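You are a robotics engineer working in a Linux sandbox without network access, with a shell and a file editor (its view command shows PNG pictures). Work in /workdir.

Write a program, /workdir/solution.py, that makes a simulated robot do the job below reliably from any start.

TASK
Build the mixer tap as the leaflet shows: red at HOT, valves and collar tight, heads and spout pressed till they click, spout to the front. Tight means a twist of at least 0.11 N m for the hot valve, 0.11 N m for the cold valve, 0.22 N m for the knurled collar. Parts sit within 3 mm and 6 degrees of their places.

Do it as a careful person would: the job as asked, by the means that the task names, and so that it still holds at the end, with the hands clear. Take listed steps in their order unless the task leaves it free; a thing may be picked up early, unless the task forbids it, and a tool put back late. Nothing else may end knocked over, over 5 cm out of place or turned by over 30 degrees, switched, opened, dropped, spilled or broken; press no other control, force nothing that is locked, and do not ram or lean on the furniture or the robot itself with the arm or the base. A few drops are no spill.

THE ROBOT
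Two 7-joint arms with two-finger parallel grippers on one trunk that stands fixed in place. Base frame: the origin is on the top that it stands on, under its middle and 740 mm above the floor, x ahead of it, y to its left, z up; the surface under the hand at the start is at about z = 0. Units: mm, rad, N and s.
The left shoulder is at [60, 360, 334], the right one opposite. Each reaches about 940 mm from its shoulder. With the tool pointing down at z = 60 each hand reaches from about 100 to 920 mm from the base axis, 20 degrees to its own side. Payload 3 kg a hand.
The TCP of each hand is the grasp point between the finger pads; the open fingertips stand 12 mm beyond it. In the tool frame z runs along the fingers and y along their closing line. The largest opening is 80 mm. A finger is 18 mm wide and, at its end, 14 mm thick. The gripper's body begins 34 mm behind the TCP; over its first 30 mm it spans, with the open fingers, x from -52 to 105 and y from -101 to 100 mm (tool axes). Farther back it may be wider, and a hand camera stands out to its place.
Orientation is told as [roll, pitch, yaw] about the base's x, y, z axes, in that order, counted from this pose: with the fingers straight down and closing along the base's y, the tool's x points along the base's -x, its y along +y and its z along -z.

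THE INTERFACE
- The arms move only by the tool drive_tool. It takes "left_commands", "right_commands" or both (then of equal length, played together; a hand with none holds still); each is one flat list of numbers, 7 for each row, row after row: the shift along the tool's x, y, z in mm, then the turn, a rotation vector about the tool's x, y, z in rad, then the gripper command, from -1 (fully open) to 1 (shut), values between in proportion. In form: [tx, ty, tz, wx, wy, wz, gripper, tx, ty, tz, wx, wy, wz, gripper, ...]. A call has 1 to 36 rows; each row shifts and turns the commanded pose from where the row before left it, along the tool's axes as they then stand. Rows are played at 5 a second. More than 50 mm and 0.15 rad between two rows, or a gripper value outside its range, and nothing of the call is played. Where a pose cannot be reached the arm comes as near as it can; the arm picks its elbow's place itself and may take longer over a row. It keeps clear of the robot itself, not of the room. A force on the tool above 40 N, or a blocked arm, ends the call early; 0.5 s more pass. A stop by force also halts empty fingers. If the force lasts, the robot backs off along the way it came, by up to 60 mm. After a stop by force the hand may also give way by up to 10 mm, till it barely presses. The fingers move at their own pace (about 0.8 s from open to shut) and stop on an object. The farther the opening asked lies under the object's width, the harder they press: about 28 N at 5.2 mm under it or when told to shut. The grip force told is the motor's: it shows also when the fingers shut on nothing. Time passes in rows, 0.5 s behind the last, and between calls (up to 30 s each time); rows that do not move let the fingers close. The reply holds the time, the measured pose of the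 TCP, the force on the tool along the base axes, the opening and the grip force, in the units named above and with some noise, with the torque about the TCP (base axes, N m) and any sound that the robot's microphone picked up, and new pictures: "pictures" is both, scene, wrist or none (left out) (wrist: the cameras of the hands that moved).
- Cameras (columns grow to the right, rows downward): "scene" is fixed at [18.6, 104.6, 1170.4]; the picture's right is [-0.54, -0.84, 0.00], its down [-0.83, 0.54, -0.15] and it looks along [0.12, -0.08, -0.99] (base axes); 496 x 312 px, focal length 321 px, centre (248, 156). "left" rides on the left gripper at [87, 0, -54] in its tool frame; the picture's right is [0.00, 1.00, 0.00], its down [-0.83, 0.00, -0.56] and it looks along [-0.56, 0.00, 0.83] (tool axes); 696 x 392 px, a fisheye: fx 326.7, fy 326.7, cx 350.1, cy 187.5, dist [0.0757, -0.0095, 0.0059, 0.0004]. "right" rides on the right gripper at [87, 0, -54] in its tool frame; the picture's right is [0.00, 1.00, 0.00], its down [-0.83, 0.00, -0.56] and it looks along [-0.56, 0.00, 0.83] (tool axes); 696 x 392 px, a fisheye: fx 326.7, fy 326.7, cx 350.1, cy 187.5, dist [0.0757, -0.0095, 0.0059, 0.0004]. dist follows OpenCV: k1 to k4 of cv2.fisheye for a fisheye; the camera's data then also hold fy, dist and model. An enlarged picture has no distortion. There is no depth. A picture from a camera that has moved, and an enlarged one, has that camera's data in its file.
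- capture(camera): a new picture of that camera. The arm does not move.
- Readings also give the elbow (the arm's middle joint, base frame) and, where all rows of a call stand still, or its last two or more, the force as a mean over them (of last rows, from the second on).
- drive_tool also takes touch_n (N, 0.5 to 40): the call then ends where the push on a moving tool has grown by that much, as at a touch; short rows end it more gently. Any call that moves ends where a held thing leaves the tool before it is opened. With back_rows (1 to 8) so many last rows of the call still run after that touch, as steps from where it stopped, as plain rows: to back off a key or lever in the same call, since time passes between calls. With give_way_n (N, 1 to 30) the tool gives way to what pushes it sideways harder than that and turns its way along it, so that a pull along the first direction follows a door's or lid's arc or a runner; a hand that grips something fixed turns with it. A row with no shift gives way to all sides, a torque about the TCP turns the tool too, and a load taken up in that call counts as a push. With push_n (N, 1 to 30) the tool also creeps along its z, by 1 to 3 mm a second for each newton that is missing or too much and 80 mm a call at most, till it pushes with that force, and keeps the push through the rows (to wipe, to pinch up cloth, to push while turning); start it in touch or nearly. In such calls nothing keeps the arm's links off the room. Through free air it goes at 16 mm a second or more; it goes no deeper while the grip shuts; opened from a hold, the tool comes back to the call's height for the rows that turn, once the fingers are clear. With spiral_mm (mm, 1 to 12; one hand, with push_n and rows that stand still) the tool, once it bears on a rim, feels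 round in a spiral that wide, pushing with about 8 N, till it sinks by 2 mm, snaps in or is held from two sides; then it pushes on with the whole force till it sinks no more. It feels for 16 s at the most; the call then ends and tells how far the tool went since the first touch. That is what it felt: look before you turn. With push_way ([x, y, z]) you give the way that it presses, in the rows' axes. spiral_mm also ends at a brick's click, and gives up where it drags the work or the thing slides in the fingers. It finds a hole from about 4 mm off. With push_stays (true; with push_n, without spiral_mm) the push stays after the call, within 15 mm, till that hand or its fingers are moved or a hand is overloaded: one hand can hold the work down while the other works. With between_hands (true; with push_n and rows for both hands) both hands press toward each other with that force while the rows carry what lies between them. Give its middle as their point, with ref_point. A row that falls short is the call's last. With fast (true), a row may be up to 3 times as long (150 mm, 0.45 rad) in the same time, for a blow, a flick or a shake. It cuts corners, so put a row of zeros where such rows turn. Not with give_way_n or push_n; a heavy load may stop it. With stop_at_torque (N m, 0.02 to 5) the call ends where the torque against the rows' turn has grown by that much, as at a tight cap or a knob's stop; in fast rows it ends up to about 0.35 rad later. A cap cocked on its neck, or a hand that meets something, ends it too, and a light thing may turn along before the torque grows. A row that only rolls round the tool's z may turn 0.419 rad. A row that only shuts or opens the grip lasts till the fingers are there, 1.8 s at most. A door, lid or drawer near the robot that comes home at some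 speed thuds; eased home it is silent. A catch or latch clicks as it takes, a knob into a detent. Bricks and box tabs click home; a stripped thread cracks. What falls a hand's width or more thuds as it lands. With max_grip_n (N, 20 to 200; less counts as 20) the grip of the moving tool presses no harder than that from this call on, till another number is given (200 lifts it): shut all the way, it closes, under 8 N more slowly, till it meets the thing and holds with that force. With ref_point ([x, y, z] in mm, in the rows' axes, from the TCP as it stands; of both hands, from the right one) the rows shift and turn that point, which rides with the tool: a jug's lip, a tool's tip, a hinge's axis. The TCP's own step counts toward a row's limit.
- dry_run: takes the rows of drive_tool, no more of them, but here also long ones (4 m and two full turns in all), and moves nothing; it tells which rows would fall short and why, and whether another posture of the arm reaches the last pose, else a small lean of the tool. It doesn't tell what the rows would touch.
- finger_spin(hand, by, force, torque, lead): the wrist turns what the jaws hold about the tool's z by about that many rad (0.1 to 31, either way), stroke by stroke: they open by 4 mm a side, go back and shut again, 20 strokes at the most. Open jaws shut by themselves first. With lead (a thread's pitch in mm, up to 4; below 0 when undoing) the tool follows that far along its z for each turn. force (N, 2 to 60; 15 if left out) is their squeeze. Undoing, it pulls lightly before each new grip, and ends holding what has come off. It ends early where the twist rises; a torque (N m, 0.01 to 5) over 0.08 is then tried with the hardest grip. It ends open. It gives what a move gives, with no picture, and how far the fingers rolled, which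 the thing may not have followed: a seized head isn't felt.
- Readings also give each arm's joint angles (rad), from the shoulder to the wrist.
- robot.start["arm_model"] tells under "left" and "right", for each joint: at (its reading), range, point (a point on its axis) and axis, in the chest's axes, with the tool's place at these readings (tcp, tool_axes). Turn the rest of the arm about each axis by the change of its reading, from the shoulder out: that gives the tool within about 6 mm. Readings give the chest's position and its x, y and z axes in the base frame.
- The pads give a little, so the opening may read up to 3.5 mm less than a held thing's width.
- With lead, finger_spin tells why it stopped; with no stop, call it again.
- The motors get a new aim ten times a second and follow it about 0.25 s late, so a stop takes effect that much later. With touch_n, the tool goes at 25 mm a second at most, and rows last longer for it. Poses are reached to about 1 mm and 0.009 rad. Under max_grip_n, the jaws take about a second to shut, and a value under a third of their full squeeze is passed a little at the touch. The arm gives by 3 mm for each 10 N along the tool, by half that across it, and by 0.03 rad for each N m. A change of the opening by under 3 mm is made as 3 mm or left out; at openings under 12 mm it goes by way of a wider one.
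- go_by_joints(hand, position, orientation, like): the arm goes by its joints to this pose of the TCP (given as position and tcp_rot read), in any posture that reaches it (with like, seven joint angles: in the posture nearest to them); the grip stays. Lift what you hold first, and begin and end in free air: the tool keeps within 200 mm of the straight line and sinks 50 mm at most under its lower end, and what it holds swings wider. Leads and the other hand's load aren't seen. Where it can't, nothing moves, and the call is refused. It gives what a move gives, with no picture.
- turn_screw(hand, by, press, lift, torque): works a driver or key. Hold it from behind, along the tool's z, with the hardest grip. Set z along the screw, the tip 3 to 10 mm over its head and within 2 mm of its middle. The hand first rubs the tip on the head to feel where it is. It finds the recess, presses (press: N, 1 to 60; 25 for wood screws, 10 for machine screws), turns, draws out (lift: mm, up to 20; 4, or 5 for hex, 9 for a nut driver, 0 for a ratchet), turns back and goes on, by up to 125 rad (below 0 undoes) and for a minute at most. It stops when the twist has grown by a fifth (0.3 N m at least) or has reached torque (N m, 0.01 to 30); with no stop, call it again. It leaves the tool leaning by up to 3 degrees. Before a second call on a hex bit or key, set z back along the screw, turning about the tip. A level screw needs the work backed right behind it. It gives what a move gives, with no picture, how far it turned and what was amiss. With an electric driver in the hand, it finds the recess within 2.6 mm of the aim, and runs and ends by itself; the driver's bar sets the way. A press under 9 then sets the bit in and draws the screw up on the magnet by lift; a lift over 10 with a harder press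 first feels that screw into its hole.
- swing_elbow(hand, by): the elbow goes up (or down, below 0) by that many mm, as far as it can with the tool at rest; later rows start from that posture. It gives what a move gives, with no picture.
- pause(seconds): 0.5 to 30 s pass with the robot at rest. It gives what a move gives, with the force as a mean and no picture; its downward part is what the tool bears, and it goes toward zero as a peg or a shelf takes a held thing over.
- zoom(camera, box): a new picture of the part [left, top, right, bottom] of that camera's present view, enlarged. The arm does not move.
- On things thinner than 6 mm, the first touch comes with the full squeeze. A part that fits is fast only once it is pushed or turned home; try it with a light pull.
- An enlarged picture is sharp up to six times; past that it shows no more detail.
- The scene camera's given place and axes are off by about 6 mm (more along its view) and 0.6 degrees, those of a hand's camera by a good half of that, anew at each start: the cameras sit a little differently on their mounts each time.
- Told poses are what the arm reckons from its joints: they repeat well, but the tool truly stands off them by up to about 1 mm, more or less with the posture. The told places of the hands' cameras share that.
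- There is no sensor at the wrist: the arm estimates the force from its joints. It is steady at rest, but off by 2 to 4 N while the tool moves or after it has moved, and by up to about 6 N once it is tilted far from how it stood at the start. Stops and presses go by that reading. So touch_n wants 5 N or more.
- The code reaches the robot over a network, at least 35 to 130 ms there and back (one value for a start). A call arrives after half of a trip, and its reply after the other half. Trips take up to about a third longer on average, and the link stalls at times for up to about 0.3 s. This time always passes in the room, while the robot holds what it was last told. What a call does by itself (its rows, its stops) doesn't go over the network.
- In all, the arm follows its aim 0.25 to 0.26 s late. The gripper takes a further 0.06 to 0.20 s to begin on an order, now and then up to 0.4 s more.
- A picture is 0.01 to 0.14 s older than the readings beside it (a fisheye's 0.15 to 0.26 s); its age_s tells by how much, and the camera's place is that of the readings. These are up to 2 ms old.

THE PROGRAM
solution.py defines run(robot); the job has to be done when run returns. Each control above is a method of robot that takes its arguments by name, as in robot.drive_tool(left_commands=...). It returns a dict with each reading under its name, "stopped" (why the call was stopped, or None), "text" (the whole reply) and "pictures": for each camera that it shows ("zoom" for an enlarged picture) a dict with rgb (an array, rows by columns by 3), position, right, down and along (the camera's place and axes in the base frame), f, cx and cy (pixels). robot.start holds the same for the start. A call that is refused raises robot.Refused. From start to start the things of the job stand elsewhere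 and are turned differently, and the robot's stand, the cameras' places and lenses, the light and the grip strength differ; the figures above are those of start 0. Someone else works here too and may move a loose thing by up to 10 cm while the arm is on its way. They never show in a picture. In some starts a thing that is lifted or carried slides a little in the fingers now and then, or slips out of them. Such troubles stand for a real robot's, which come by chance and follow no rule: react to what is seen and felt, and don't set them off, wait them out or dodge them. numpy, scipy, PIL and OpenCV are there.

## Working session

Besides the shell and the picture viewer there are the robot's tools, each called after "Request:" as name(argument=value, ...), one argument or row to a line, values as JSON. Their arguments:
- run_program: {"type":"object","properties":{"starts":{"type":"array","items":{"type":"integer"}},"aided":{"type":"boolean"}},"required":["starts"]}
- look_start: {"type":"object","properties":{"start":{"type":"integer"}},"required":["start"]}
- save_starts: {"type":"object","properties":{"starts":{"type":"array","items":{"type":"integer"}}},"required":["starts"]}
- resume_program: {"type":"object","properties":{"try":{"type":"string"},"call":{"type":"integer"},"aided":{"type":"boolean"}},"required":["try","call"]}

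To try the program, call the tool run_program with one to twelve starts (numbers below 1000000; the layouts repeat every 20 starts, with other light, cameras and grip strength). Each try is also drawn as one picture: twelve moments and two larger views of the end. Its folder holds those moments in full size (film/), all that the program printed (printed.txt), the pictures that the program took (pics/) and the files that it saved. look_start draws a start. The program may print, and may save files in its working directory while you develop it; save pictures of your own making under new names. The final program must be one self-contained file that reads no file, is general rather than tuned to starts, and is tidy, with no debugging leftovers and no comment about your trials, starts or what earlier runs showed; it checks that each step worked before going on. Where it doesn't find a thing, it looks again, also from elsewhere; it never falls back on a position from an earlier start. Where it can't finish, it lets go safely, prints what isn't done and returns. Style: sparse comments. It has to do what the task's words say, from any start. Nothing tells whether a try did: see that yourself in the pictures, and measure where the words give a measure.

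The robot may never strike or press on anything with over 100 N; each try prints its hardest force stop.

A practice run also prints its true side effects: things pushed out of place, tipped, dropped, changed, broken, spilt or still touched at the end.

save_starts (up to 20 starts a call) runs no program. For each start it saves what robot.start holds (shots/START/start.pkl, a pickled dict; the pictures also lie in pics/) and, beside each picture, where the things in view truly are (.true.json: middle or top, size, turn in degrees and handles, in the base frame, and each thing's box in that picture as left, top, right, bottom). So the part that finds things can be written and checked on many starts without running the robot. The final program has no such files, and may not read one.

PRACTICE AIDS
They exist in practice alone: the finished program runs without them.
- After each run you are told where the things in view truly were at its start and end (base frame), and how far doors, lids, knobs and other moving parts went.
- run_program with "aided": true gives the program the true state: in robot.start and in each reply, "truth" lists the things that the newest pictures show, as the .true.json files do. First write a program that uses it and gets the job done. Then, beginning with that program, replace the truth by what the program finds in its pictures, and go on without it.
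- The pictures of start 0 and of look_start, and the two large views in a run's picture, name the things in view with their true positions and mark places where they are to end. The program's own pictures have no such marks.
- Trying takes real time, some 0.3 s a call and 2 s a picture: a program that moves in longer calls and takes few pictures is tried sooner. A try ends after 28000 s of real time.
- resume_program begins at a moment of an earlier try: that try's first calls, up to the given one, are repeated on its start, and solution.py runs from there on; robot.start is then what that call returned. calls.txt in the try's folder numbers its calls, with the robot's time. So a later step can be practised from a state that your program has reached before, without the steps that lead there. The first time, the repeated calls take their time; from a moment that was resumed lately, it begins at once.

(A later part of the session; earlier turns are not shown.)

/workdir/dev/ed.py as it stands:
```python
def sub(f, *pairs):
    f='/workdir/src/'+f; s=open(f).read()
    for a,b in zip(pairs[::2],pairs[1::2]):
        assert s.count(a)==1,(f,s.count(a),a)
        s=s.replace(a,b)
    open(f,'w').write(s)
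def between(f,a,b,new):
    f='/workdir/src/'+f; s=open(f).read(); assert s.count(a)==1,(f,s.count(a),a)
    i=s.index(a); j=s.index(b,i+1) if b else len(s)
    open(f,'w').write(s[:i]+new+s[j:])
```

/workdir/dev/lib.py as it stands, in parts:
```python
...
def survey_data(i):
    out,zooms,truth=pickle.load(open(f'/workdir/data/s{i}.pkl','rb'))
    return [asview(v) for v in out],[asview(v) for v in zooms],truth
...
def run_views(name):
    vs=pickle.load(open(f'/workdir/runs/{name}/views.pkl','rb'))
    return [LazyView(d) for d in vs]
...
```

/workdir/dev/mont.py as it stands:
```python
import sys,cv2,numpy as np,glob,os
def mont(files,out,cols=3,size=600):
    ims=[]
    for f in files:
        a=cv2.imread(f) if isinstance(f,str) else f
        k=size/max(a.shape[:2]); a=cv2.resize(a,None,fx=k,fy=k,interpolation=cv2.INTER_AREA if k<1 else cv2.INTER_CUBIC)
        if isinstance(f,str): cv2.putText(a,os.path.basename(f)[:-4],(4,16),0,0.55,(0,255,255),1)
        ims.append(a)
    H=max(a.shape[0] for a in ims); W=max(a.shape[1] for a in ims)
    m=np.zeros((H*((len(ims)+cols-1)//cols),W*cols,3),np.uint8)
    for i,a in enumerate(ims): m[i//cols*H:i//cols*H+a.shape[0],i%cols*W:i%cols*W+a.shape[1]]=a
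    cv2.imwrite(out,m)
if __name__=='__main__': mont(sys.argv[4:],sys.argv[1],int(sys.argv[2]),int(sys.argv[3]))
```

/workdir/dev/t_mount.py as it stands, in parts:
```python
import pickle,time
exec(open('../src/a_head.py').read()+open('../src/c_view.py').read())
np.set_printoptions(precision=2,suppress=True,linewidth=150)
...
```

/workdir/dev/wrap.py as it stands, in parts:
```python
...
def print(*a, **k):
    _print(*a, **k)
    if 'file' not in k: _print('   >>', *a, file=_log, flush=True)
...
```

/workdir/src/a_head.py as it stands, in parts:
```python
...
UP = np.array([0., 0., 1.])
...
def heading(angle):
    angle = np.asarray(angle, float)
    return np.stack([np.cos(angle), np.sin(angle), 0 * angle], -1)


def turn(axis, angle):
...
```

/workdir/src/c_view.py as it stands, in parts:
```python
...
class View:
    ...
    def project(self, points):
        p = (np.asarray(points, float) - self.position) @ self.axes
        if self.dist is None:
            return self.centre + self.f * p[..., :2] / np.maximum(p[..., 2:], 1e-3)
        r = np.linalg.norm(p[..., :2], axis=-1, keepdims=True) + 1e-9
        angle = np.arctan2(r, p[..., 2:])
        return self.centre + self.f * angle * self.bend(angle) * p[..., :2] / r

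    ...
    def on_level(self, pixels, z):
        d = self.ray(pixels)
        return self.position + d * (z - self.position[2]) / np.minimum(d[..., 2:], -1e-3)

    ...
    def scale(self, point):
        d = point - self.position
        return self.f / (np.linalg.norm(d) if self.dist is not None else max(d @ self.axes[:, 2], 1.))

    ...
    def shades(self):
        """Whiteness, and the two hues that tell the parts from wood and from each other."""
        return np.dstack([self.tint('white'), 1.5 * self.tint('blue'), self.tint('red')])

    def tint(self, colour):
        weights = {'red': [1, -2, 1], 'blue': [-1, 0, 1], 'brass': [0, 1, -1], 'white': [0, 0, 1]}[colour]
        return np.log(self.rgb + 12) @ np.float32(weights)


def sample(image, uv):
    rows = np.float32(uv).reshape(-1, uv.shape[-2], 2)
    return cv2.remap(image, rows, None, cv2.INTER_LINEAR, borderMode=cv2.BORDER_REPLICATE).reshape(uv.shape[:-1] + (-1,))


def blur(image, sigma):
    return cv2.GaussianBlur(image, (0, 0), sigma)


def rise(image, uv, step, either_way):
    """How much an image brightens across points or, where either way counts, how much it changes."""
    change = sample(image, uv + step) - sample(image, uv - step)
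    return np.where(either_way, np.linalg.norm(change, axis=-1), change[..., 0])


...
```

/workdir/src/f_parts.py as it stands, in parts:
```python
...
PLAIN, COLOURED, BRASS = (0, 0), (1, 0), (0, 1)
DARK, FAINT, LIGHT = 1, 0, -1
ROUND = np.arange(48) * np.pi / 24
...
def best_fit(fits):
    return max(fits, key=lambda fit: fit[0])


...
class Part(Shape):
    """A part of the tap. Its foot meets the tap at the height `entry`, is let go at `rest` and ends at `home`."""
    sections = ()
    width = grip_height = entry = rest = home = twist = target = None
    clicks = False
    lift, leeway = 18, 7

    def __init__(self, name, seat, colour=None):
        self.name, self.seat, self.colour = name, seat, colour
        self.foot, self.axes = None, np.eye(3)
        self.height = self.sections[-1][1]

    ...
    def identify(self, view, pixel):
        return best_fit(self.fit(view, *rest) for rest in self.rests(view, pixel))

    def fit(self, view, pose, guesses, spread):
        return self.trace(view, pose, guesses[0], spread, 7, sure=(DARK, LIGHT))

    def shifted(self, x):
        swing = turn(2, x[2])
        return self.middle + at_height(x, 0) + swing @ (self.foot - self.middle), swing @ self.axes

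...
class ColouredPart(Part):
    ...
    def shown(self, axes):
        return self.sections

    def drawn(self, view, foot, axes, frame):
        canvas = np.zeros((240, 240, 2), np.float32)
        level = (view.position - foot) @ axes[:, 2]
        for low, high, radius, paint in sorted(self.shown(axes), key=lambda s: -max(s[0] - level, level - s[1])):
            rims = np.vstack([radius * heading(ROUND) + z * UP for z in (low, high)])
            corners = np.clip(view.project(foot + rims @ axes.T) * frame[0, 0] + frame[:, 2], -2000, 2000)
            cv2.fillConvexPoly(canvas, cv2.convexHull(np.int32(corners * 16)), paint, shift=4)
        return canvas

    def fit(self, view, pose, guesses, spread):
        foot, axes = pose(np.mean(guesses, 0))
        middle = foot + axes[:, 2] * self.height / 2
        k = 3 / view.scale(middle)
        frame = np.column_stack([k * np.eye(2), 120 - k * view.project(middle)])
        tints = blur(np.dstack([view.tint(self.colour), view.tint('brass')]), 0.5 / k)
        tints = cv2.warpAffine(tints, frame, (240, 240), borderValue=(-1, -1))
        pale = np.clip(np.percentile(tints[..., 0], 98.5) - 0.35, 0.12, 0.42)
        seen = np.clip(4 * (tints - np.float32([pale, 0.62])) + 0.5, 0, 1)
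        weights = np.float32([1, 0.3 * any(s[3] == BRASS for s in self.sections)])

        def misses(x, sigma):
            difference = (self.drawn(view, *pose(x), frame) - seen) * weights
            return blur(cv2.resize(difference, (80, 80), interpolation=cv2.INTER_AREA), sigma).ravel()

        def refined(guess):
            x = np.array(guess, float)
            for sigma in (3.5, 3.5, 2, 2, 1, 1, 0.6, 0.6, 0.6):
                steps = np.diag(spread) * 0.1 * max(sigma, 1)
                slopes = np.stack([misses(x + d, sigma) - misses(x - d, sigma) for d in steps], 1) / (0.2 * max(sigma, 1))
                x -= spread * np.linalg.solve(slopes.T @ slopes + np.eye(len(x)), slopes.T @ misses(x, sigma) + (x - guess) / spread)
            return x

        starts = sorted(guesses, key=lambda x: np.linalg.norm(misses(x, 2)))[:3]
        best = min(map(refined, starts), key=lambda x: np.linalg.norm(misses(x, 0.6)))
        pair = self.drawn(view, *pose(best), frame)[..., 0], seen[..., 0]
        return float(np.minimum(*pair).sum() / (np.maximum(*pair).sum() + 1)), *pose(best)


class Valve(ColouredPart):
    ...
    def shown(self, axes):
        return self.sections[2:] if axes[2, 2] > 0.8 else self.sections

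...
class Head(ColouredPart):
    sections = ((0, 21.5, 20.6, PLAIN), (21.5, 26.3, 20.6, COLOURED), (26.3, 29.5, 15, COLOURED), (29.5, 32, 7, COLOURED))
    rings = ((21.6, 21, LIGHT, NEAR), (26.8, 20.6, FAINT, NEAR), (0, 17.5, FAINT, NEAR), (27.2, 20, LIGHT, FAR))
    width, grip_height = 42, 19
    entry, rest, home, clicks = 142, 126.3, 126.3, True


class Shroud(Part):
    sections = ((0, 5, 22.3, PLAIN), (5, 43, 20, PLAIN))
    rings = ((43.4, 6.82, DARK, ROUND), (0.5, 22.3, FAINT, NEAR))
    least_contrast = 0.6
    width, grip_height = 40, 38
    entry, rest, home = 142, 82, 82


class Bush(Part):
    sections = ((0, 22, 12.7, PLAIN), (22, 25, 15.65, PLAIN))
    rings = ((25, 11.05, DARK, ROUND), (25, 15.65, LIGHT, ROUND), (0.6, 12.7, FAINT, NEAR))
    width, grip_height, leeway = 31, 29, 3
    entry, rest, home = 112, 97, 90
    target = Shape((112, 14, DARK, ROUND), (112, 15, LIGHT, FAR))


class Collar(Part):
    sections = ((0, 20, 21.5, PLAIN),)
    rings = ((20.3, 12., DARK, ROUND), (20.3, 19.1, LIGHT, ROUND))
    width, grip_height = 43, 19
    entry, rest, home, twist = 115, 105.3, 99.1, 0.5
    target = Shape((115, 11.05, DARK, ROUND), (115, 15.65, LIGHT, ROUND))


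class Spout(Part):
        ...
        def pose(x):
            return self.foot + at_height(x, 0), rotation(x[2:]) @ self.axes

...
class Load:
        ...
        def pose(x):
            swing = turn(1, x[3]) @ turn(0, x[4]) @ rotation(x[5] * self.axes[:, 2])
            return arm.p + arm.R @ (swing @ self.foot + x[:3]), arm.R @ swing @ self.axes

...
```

View /workdir/tmp/a.png

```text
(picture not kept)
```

```bash
cd /workdir/dev && cat > t_top.py <<'E'
from lib import *
import time
PROF={Shroud:(((0,22.3),(3,22.3),(6.5,19.4),(33,19),(40,16),(43,11)),(15.5,6.8)),
      Head:(((0,17),(6,20.8),(26.5,20.8),(30.5,15),(32,7)),(5.3,0)),
      Bush:(((0,12.7),(22,12.7),(22,15.65),(25,15.65)),(11.05,11.05)),
      Collar:(((0,21.3),(18,21.3),(20,19.1)),(17,12))}
EPS=float(os.environ.get('EPS',.012)); SIG=float(os.environ.get('SIG',1.2))
def grain(image,faint):
    image=blur(image,SIG); g=cv2.Sobel(image,-1,1,0,scale=1/8)+1j*cv2.Sobel(image,-1,0,1,scale=1/8)
    g=g.reshape(g.shape[:2]+(-1,))
    w=(g*g).sum(-1)/((abs(g)**2).sum(-1)+faint**2)
    return np.float32(np.dstack([w.real,w.imag]))
def sketch(part,view,foot,axes,frame):
    prof,bores=PROF[type(part)]; canvas=np.zeros((180,180),np.uint8)
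    def paint(value,*rings):
        rims=np.vstack([r*heading(ROUND)+z*UP for z,r in rings])
        cv2.fillConvexPoly(canvas,cv2.convexHull(np.int32((view.project(foot+rims@axes.T)*frame[0,0]+frame[:,2])*16)),value,cv2.LINE_AA,4)
    for pair in zip(prof,prof[1:]): paint(100,*pair)
    level=(view.position-foot)@axes[:,2]
    for end in [0]*int(level<0)+[-1]*int(level>part.height):
        if bores[end]:
            if end==0 or not isinstance(part,Shroud): paint(200,prof[end])
            paint(100 if end==0 or not isinstance(part,Shroud) else 0,(prof[end][0],bores[end]))
    return np.float32(canvas)/100
def match(part,view,spot,search):
    k=2.5/view.scale(spot); n=int(search*2.5)
    fr=lambda c,h:np.column_stack([k*np.eye(2),h-k*view.project(c)])
    seen=grain(cv2.warpAffine(blur(view.shades(),0.4/k),fr(spot,90+n),(180+2*n,)*2,borderMode=cv2.BORDER_REPLICATE),EPS)
    out=[]
    side=(np.radians(83),14) if isinstance(part,Bush) else (np.pi/2,part.width/2)
    for tip,z,a in [(0,part.height/2,0),(np.pi,part.height/2,0)]+[(*side,a) for a in ROUND]:
        axes=turn(2,a)@turn(1,tip); c=view.on_level(view.project(spot),z)
        m=grain(sketch(part,view,c-axes[:,2]*part.height/2,axes,fr(c,90)),1.)
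        s=cv2.matchTemplate(seen,m,cv2.TM_CCORR)/np.linalg.norm(m,axis=2).sum()
        _,score,_,at=cv2.minMaxLoc(s)
        out.append((score,view.on_level(view.project(spot)+(np.array(at)-n)/k,z)-axes[:,2]*part.height/2,axes))
    return sorted(out,key=lambda f:-f[0])
if __name__=='__main__':
  rng=np.random.default_rng(0); P={'shroud':Shroud('s',0),'head':Head('h',0,'red'),'bush':Bush('b',0),'collar':Collar('c',0)}; t0=time.time()
  for r in sorted(glob.glob('/workdir/runs/032*')):
    for v in run_views(os.path.basename(r)):
        if v.who[0]=='_test':
            T=v.truth['things'] if isinstance(v.truth,dict) else v.truth
            t=min(T,key=lambda t:np.linalg.norm(v.project(np.array(t['centre']))-v.size/2)); w=t['name'].split()[-1]
            if t['tilt']>30 and 'spout'!=w:
                c=np.array(t['centre']); p=P[w]; F=match(p,v,c+rng.normal(0,4,3),22); s,f,a=F[0]
                alt=max(x[0] for x in F if x[2][:,2]@a[:,2]<0.8)
                print(r[-2:],v.call,w,t['tilt'],'%.2f alt %.2f'%(s,alt),(f+a[:,2]*p.height/2-c).round(),'tilt %d'%np.degrees(np.arccos(a[2,2])),'b %d'%np.degrees(np.arctan2(a[1,2],a[0,2])),end=' | ' if v.call%2 else '\n')
  print(time.time()-t0)
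E
python t_top.py
```

```text
10 171 shroud 90 0.54 alt 0.48 [-3. -0.  0.] tilt 90 b 112 | 10 178 shroud 90 0.79 alt 0.50 [-2.  1. -0.] tilt 90 b 112
10 182 shroud 90 0.72 alt 0.46 [-0. -0.  0.] tilt 90 b 112
10 185 shroud 90 0.74 alt 0.52 [ 0. -0.  0.] tilt 90 b 112 | 10 220 shroud 90 0.61 alt 0.49 [-2. -0.  0.] tilt 90 b -142
10 226 shroud 90 0.56 alt 0.55 [-4.  2.  0.] tilt 90 b -142
10 232 shroud 90 0.54 alt 0.48 [-1. -1.  0.] tilt 90 b -142
10 235 shroud 90 0.64 alt 0.53 [-0. -1.  0.] tilt 90 b -142 | 10 264 head 90 0.85 alt 0.70 [-1. -0.  0.] tilt 90 b 180
10 270 head 90 0.84 alt 0.71 [-0. -1.  0.] tilt 90 b 172
10 273 head 90 0.82 alt 0.76 [-0. -0.  0.] tilt 90 b 180 | 10 276 head 90 0.83 alt 0.80 [-1.  0.  0.] tilt 90 b 180
16 216 head 92 0.78 alt 0.70 [-0.  1.  0.] tilt 90 b 14
16 222 head 92 0.76 alt 0.74 [-1.  1.  0.] tilt 90 b 14
16 260 head 90 0.80 alt 0.73 [0. 1. 0.] tilt 90 b 52
16 266 head 90 0.80 alt 0.79 [-0.  0.  0.] tilt 90 b -127
16 270 head 90 0.82 alt 0.81 [-0.  1.  0.] tilt 90 b 52
16 275 head 90 0.83 alt 0.73 [1. 0. 0.] tilt 90 b 52 | 17 120 shroud 90 0.64 alt 0.54 [-2. -1.  0.] tilt 90 b 142
17 126 shroud 90 0.70 alt 0.44 [-2. -1.  0.] tilt 90 b 142
17 133 shroud 90 0.64 alt 0.53 [-1. -0.  0.] tilt 90 b 142 | 17 136 shroud 90 0.75 alt 0.47 [-1. -0.  0.] tilt 90 b 142
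17 169 shroud 131 0.58 alt 0.43 [ 1.  1. -7.] tilt 90 b -165 | 17 175 shroud 131 0.46 alt 0.45 [-0. -2. -7.] tilt 90 b 172 | 17 178 shroud 131 0.57 alt 0.41 [-1. -1. -7.] tilt 90 b -172
17 182 shroud 131 0.52 alt 0.48 [ 5.  7. -7.] tilt 90 b 90
17 209 head 180 0.62 alt 0.61 [-0. -1.  0.] tilt 180 b 0 | 17 215 head 180 0.71 alt 0.61 [ 0. -0.  0.] tilt 180 b 0 | 17 218 head 180 0.71 alt 0.63 [ 0. -0.  0.] tilt 180 b 0
17 222 head 180 0.78 alt 0.65 [-1.  0.  0.] tilt 180 b 0
t2 147 shroud 90 0.75 alt 0.44 [-2. -0.  0.] tilt 90 b 0 | t2 153 shroud 90 0.61 alt 0.53 [-1.  1.  0.] tilt 90 b 0 | t2 159 shroud 90 0.77 alt 0.44 [-1.  0.  0.] tilt 90 b 0 | t2 167 shroud 90 0.72 alt 0.51 [-1. -1.  0.] tilt 90 b 0 | t4 119 shroud 90 0.72 alt 0.44 [-0. -1.  0.] tilt 90 b -52 | t4 125 shroud 90 0.58 alt 0.53 [ 0. -0.  0.] tilt 90 b -52 | t4 131 shroud 90 0.70 alt 0.39 [ 0. -0.  0.] tilt 90 b -52 | t4 135 shroud 90 0.78 alt 0.47 [-0.  1.  0.] tilt 90 b -52 | t4 161 head 90 0.82 alt 0.71 [0. 0. 0.] tilt 90 b 52 | t4 167 head 90 0.79 alt 0.78 [ 0. -0.  0.] tilt 90 b 52 | t4 170 head 90 0.84 alt 0.78 [-0. -0.  0.] tilt 90 b 52
t4 174 head 90 0.82 alt 0.75 [-1.  0.  0.] tilt 90 b 52
t4 207 head 90 0.87 alt 0.75 [ 0. -0.  0.] tilt 90 b 127 | t4 213 head 90 0.87 alt 0.73 [1. 0. 0.] tilt 90 b 127 | t4 216 head 90 0.85 alt 0.82 [ 0. -0.  0.] tilt 90 b 127
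t4 219 head 90 0.65 alt 0.63 [ 0. -3.  0.] tilt 90 b -59 | t7 171 head 90 0.83 alt 0.73 [-1.  0.  0.] tilt 90 b 29 | t7 177 head 90 0.80 alt 0.80 [ 1. -2.  0.] tilt 90 b 37 | t7 181 head 90 0.77 alt 0.72 [-0.  1.  0.] tilt 90 b 37 | t7 186 head 90 0.17 alt 0.15 [-13.   4.   0.] tilt 90 b 97
t7 213 bush 83 0.86 alt 0.62 [-0. -1.  0.] tilt 83 b 142 | t7 220 bush 83 0.87 alt 0.67 [ 0. -1.  0.] tilt 83 b 142
t7 225 bush 83 0.90 alt 0.56 [-1.  0.  0.] tilt 83 b 142 | t7 229 bush 83 0.78 alt 0.53 [ 1. -1.  0.] tilt 83 b 142 | 20.348917961120605
```

```bash
cd /workdir/dev && cat ed.py && python - <<'E'
from ed import *
sub('c_view.py','''def rise(image''','''def edge_directions(image, faint):
    """Each pixel's edge direction as a doubled angle, fading out below the slope `faint`."""
    image = blur(image, 1.2)
    slope = np.atleast_3d(cv2.Sobel(image, -1, 1, 0) + 1j * cv2.Sobel(image, -1, 0, 1)) / 8
    doubled = (slope ** 2).sum(-1) / ((abs(slope) ** 2).sum(-1) + faint ** 2)
    return np.float32(np.dstack([doubled.real, doubled.imag]))


def rise(image''',
'''def sample(image, uv):''','''class Patch:
    """A square cut from a view around a point, `half` mm to each side, with `px` pixels to the mm."""

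    def __init__(self, view, point, half, px):
        self.view, self.zoom, self.shape = view, px / view.scale(point), (int(2 * half * px),) * 2
        self.offset = half * px - self.zoom * view.project(point)

    def cut(self, image):
        frame = np.column_stack([self.zoom * np.eye(2), self.offset])
        return cv2.warpAffine(blur(image, 0.45 / self.zoom), frame, self.shape, borderMode=cv2.BORDER_REPLICATE)

    def drawn(self, foot, axes, pieces):
        """A drawing of a turned thing from its pieces (paint, *rings), the nearer ones covering the others."""
        canvas = np.zeros(self.shape + (2,), np.float32)
        level = (self.view.position - foot) @ axes[:, 2]
        for paint, *rings in sorted(pieces, key=lambda piece: min(level - piece[1][0], piece[-1][0] - level)):
            rims = np.vstack([radius * heading(ROUND) + z * UP for z, radius in rings])
            corners = np.clip(self.view.project(foot + rims @ axes.T) * self.zoom + self.offset, -2000, 2000)
            cv2.fillConvexPoly(canvas, cv2.convexHull(np.int32(corners * 16)), paint, shift=4)
        return canvas


def sample(image, uv):''')
between('f_parts.py','''    def drawn(self, view, foot, axes, frame):''','''        pale = ''','''    def fit(self, view, pose, guesses, spread):
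        foot, axes = pose(np.mean(guesses, 0))
        patch = Patch(view, foot + axes[:, 2] * self.height / 2, 40, 3)
        pieces = [(paint, (low, radius), (high, radius)) for low, high, radius, paint in self.shown(axes)]
        tints = patch.cut(np.dstack([view.tint(self.colour), view.tint('brass')]))
''')
sub('f_parts.py','self.drawn(view, *pose(x), frame)','patch.drawn(*pose(x), pieces)','self.drawn(view, *pose(best), frame)','patch.drawn(*pose(best), pieces)')
sub('f_parts.py','''    def shifted(self, x):''','''    def match(self, view, point):
        """Compares its outline near a point, standing on either end or lying any way round, with the picture's edges."""
        px, search = 2.5, 24
        patch = Patch(view, point, 36 + search, px)
        coloured = np.clip(4 * patch.cut(view.tint(self.colour or 'blue')) - 0.9, 0, 1)
        seen = np.dstack([edge_directions(patch.cut(view.shades()), 0.012), coloured])
        fits = []
        for tilt, z, bearing in [(end, self.height / 2, 0) for end in (0, np.pi)] + [(*self.on_side, a) for a in ROUND]:
            axes, middle = turn(2, bearing) @ turn(1, tilt), view.on_level(view.project(point), self.ground + z)
            drawing = Patch(view, middle, 36, px).drawn(middle - axes[:, 2] * self.height / 2, axes, self.pieces)
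            edges, area = edge_directions(drawing, 1.), np.count_nonzero(drawing[..., 1])
            colours = (2 * drawing[..., 0] - (drawing[..., 1] > 0)) / area
            pattern = np.dstack([edges / np.linalg.norm(edges, axis=2).sum(), 0.5 * colours])
            _, score, _, shift = cv2.minMaxLoc(cv2.matchTemplate(seen, np.float32(pattern), cv2.TM_CCORR))
            middle = view.on_level(view.project(point) + (np.array(shift) - search * px) / patch.zoom, self.ground + z)
            fits.append((score - 0.5 * drawing[..., 0].sum() / area, middle - axes[:, 2] * self.height / 2, axes))
        self.fits = fits
        return best_fit(fits)

    def shifted(self, x):''',
'''    sections = ()
''','''    sections = pieces = ()
    on_side, ground = None, 0.
''',
'''    rings = ((21.6, 21, LIGHT''','''    pieces = ((BODY, (0, 17), (6, 20.8), (21.5, 20.8)), (CAP, (21.5, 20.6), (26.5, 20.6), (30.5, 15), (32, 7)),
              (FACE, (0, 17)), (BODY, (0, 5.3)))
    on_side = np.pi / 2, 21
    rings = ((21.6, 21, LIGHT''',
'''    rings = ((43.4, 6.82''','''    pieces = ((BODY, (0, 22.3), (3, 22.3), (6.5, 19.4)), (BODY, (6.5, 19.4), (33, 19), (40, 16), (43, 11)),
              (FACE, (0, 22.3)), (BODY, (0, 15.5)), (FACE, (43, 6.8)))
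    on_side = np.pi / 2, 20
    rings = ((43.4, 6.82''',
'''    rings = ((25, 11.05, DARK''','''    pieces = ((BODY, (0, 12.7), (22, 12.7)), (FACE, (22, 15.65), (25, 15.65)), (FACE, (0, 11.05)), (BODY, (25, 11.05)))
    on_side = 1.45, 14
    rings = ((25, 11.05, DARK''',
'''    rings = ((20.3, 12., DARK''','''    pieces = ((BODY, (0, 21.3), (18, 21.3), (20, 19.1)), (FACE, (0, 21.3)), (BODY, (0, 17)), (FACE, (20, 19.1)), (BODY, (20, 12)))
    on_side = np.pi / 2, 21
    rings = ((20.3, 12., DARK''',
'''DARK, FAINT''','''BODY, FACE, CAP = (0, 1), (0, 2), (1, 1)
DARK, FAINT''')
E
cat > t_top.py <<'E'
from lib import *
import time
P={'hot tap head':Head('hh',0,'red'),'cold tap head':Head('ch',0,'blue'),'valve shroud':Shroud('s',0),'spout bush':Bush('b',0),'knurled collar':Collar('c',0)}
rng=np.random.default_rng(0); t0=time.time()
def things(v): return v.truth['things'] if isinstance(v.truth,dict) else v.truth
def one(p,v,c):
    s,f,a=p.match(v,c+rng.normal(0,4,3)); alt=max(x[0] for x in p.fits if x[2][:,2]@a[:,2]<0.8)
    return s,alt,np.linalg.norm(f+a[:,2]*p.height/2-c),np.degrees(np.arccos(a[2,2])),np.degrees(np.arctan2(a[1,2],a[0,2]))
for r in sorted(glob.glob('/workdir/runs/032*')):
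    last=None
    for v in run_views(os.path.basename(r)):
        if v.who[0]=='_test':
            t=min(things(v),key=lambda t:np.linalg.norm(v.project(np.array(t['centre']))-v.size/2))
            if t['tilt']>30 and t['name'] in P:
                if t['centre']!=last: print('\n',r[-2:],t['name'][-6:],t['tilt'],end=': '); last=t['centre']
                c=np.array(t['centre'])
                print('%.2f/%.2f e%d t%d b%d'%one(P[t['name']],v,c),'id%.1f'%P[t['name']].identify(v,v.project(c))[0],end=' | ')
print()
Z=[z for i in range(0,20,2) for z in survey_data(i)[1]]
for n,p in P.items():
    R=np.array([one(p,v,np.array(v.thing['centre'])) for v in Z if v.thing['name']==n])
    print(n,len(R),'score',np.sort(R[:,0])[[0,2,len(R)//2]],'not upright',(R[:,3]>1).sum(),'margin',np.sort((R[:,0]-R[:,1])*np.where(R[:,3]>1,-1,1))[:5],'err',np.sort(R[:,2])[-3:])
    print('    others',{m[-9:]:round(max(one(p,v,np.array(v.thing['centre']))[0] for v in [v for v in Z if v.thing['name']==m][::4]),2) for m in {v.thing['name'] for v in Z}-{n}})
print(time.time()-t0)
E
python t_top.py
```

```text
def sub(f, *pairs):
    f='/workdir/src/'+f; s=open(f).read()
    for a,b in zip(pairs[::2],pairs[1::2]):
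        assert s.count(a)==1,(f,s.count(a),a)
        s=s.replace(a,b)
    open(f,'w').write(s)
def between(f,a,b,new):
    f='/workdir/src/'+f; s=open(f).read(); assert s.count(a)==1,(f,s.count(a),a)
    i=s.index(a); j=s.index(b,i+1) if b else len(s)
    open(f,'w').write(s[:i]+new+s[j:])

 10 shroud 90: 0.55/0.48 e3 t90 b112 id0.0 | 0.79/0.51 e1 t90 b112 id0.0 | 0.71/0.45 e0 t90 b112 id0.0 | 0.75/0.52 e0 t90 b112 id0.0 | 
 10 shroud 90: 0.60/0.51 e1 t90 b-142 id0.0 | 0.57/0.55 e3 t90 b-142 id0.0 | 0.56/0.50 e1 t90 b-135 id0.0 | 0.59/0.55 e3 t90 b-142 id0.0 | 
 10 p head 90: 0.85/0.45 e1 t90 b172 id0.5 | 0.84/0.42 e0 t90 b180 id0.5 | 0.83/0.38 e0 t90 b180 id0.4 | 0.80/0.35 e1 t90 b180 id0.2 | 
 16 p head 92: 0.74/0.36 e1 t90 b14 id0.3 | 0.77/0.43 e0 t90 b14 id0.3 | 
 16 p head 90: 0.83/0.35 e1 t90 b52 id0.4 | 0.83/0.37 e1 t90 b52 id0.3 | 0.85/0.42 e0 t90 b52 id0.3 | 0.84/0.36 e0 t90 b52 id0.2 | 
 17 shroud 90: 0.65/0.54 e1 t90 b142 id0.0 | 0.71/0.44 e1 t90 b142 id0.0 | 0.54/0.52 e1 t90 b142 id0.0 | 0.76/0.47 e1 t90 b142 id0.0 | 
 17 shroud 131: 0.58/0.45 e7 t90 b-165 id0.0 | 0.46/0.45 e7 t90 b172 id0.0 | 0.50/0.38 e8 t90 b-172 id0.0 | 0.47/0.46 e11 t90 b90 id0.0 | 
 17 p head 180: 0.61/0.34 e0 t180 b0 id0.0 | 0.65/0.36 e0 t180 b0 id0.0 | 0.69/0.36 e0 t180 b0 id0.0 | 0.69/0.40 e0 t180 b0 id0.1 | 
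 t2 shroud 90: 0.75/0.45 e2 t90 b0 id0.0 | 0.61/0.61 e1 t90 b180 id0.0 | 0.80/0.44 e1 t90 b0 id0.0 | 0.78/0.50 e0 t90 b0 id0.0 | 
 t4 shroud 90: 0.73/0.43 e0 t90 b-52 id0.0 | 0.57/0.52 e5 t90 b-52 id0.0 | 0.70/0.41 e0 t90 b-52 id0.0 | 0.79/0.47 e0 t90 b-52 id0.0 | 
 t4 p head 90: 0.84/0.38 e0 t90 b52 id0.4 | 0.84/0.35 e0 t90 b52 id0.3 | 0.87/0.40 e0 t90 b52 id0.2 | 0.82/0.38 e1 t90 b52 id0.4 | 
 t4 p head 90: 0.86/0.40 e0 t90 b127 id0.4 | 0.88/0.38 e0 t90 b127 id0.4 | 0.86/0.35 e0 t90 b127 id0.2 | 0.72/0.43 e0 t90 b127 id0.1 | 
 t7 p head 90: 0.79/0.34 e0 t90 b29 id0.4 | 0.79/0.36 e1 t90 b37 id0.3 | 0.75/0.36 e0 t90 b29 id0.2 | 
 t7 p head 90: 0.11/0.07 e13 t90 b97 id0.0 | 
 t7 t bush 83: 0.91/0.56 e0 t83 b142 id0.0 | 0.91/0.61 e0 t83 b142 id0.0 | 0.90/0.49 e1 t83 b142 id0.0 | 0.84/0.59 e0 t83 b142 id0.0 | 
hot tap head 19 score [0.26 0.86 0.89] not upright 1 margin [-0.06  0.33  0.47  0.49  0.49] err [1.14 1.51 8.85]
    others {'eck spout': np.float64(0.33), ' tap head': np.float64(0.64), 'ed collar': np.float64(0.58), 'old valve': np.float64(0.41), 'pout bush': np.float64(0.44), 've shroud': np.float64(0.68), 'hot valve': np.float64(0.32)}
cold tap head 19 score [0.47 0.83 0.87] not upright 0 margin [0.21 0.43 0.5  0.5  0.52] err [1.31 1.33 1.93]
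    others {'eck spout': np.float64(0.34), 'ed collar': np.float64(0.61), ' tap head': np.float64(0.56), 'old valve': np.float64(0.34), 'pout bush': np.float64(0.43), 've shroud': np.float64(0.7), 'hot valve': np.float64(0.4)}
valve shroud 40 score [0.62 0.64 0.75] not upright 0 margin [0.09 0.13 0.13 0.14 0.15] err [2.53 2.55 3.29]
    others {'eck spout': np.float64(0.46), ' tap head': np.float64(0.67), 'ed collar': np.float64(0.67), 'old valve': np.float64(0.52), 'pout bush': np.float64(0.52), 'hot valve': np.float64(0.56)}
spout bush 19 score [0.84 0.91 0.93] not upright 0 margin [0.15 0.15 0.16 0.16 0.19] err [2.19 2.25 2.33]
    others {'eck spout': np.float64(0.57), ' tap head': np.float64(0.59), 'ed collar': np.float64(0.64), 'old valve': np.float64(0.45), 've shroud': np.float64(0.84), 'hot valve': np.float64(0.6)}
knurled collar 20 score [0.58 0.69 0.81] not upright 1 margin [-0.02  0.09  0.13  0.13  0.14] err [ 1.7   2.21 13.25]
    others {'eck spout': np.float64(0.66), ' tap head': np.float64(0.74), 'old valve': np.float64(0.57), 'pout bush': np.float64(0.56), 've shroud': np.float64(0.71), 'hot valve': np.float64(0.58)}
244.82659029960632
```

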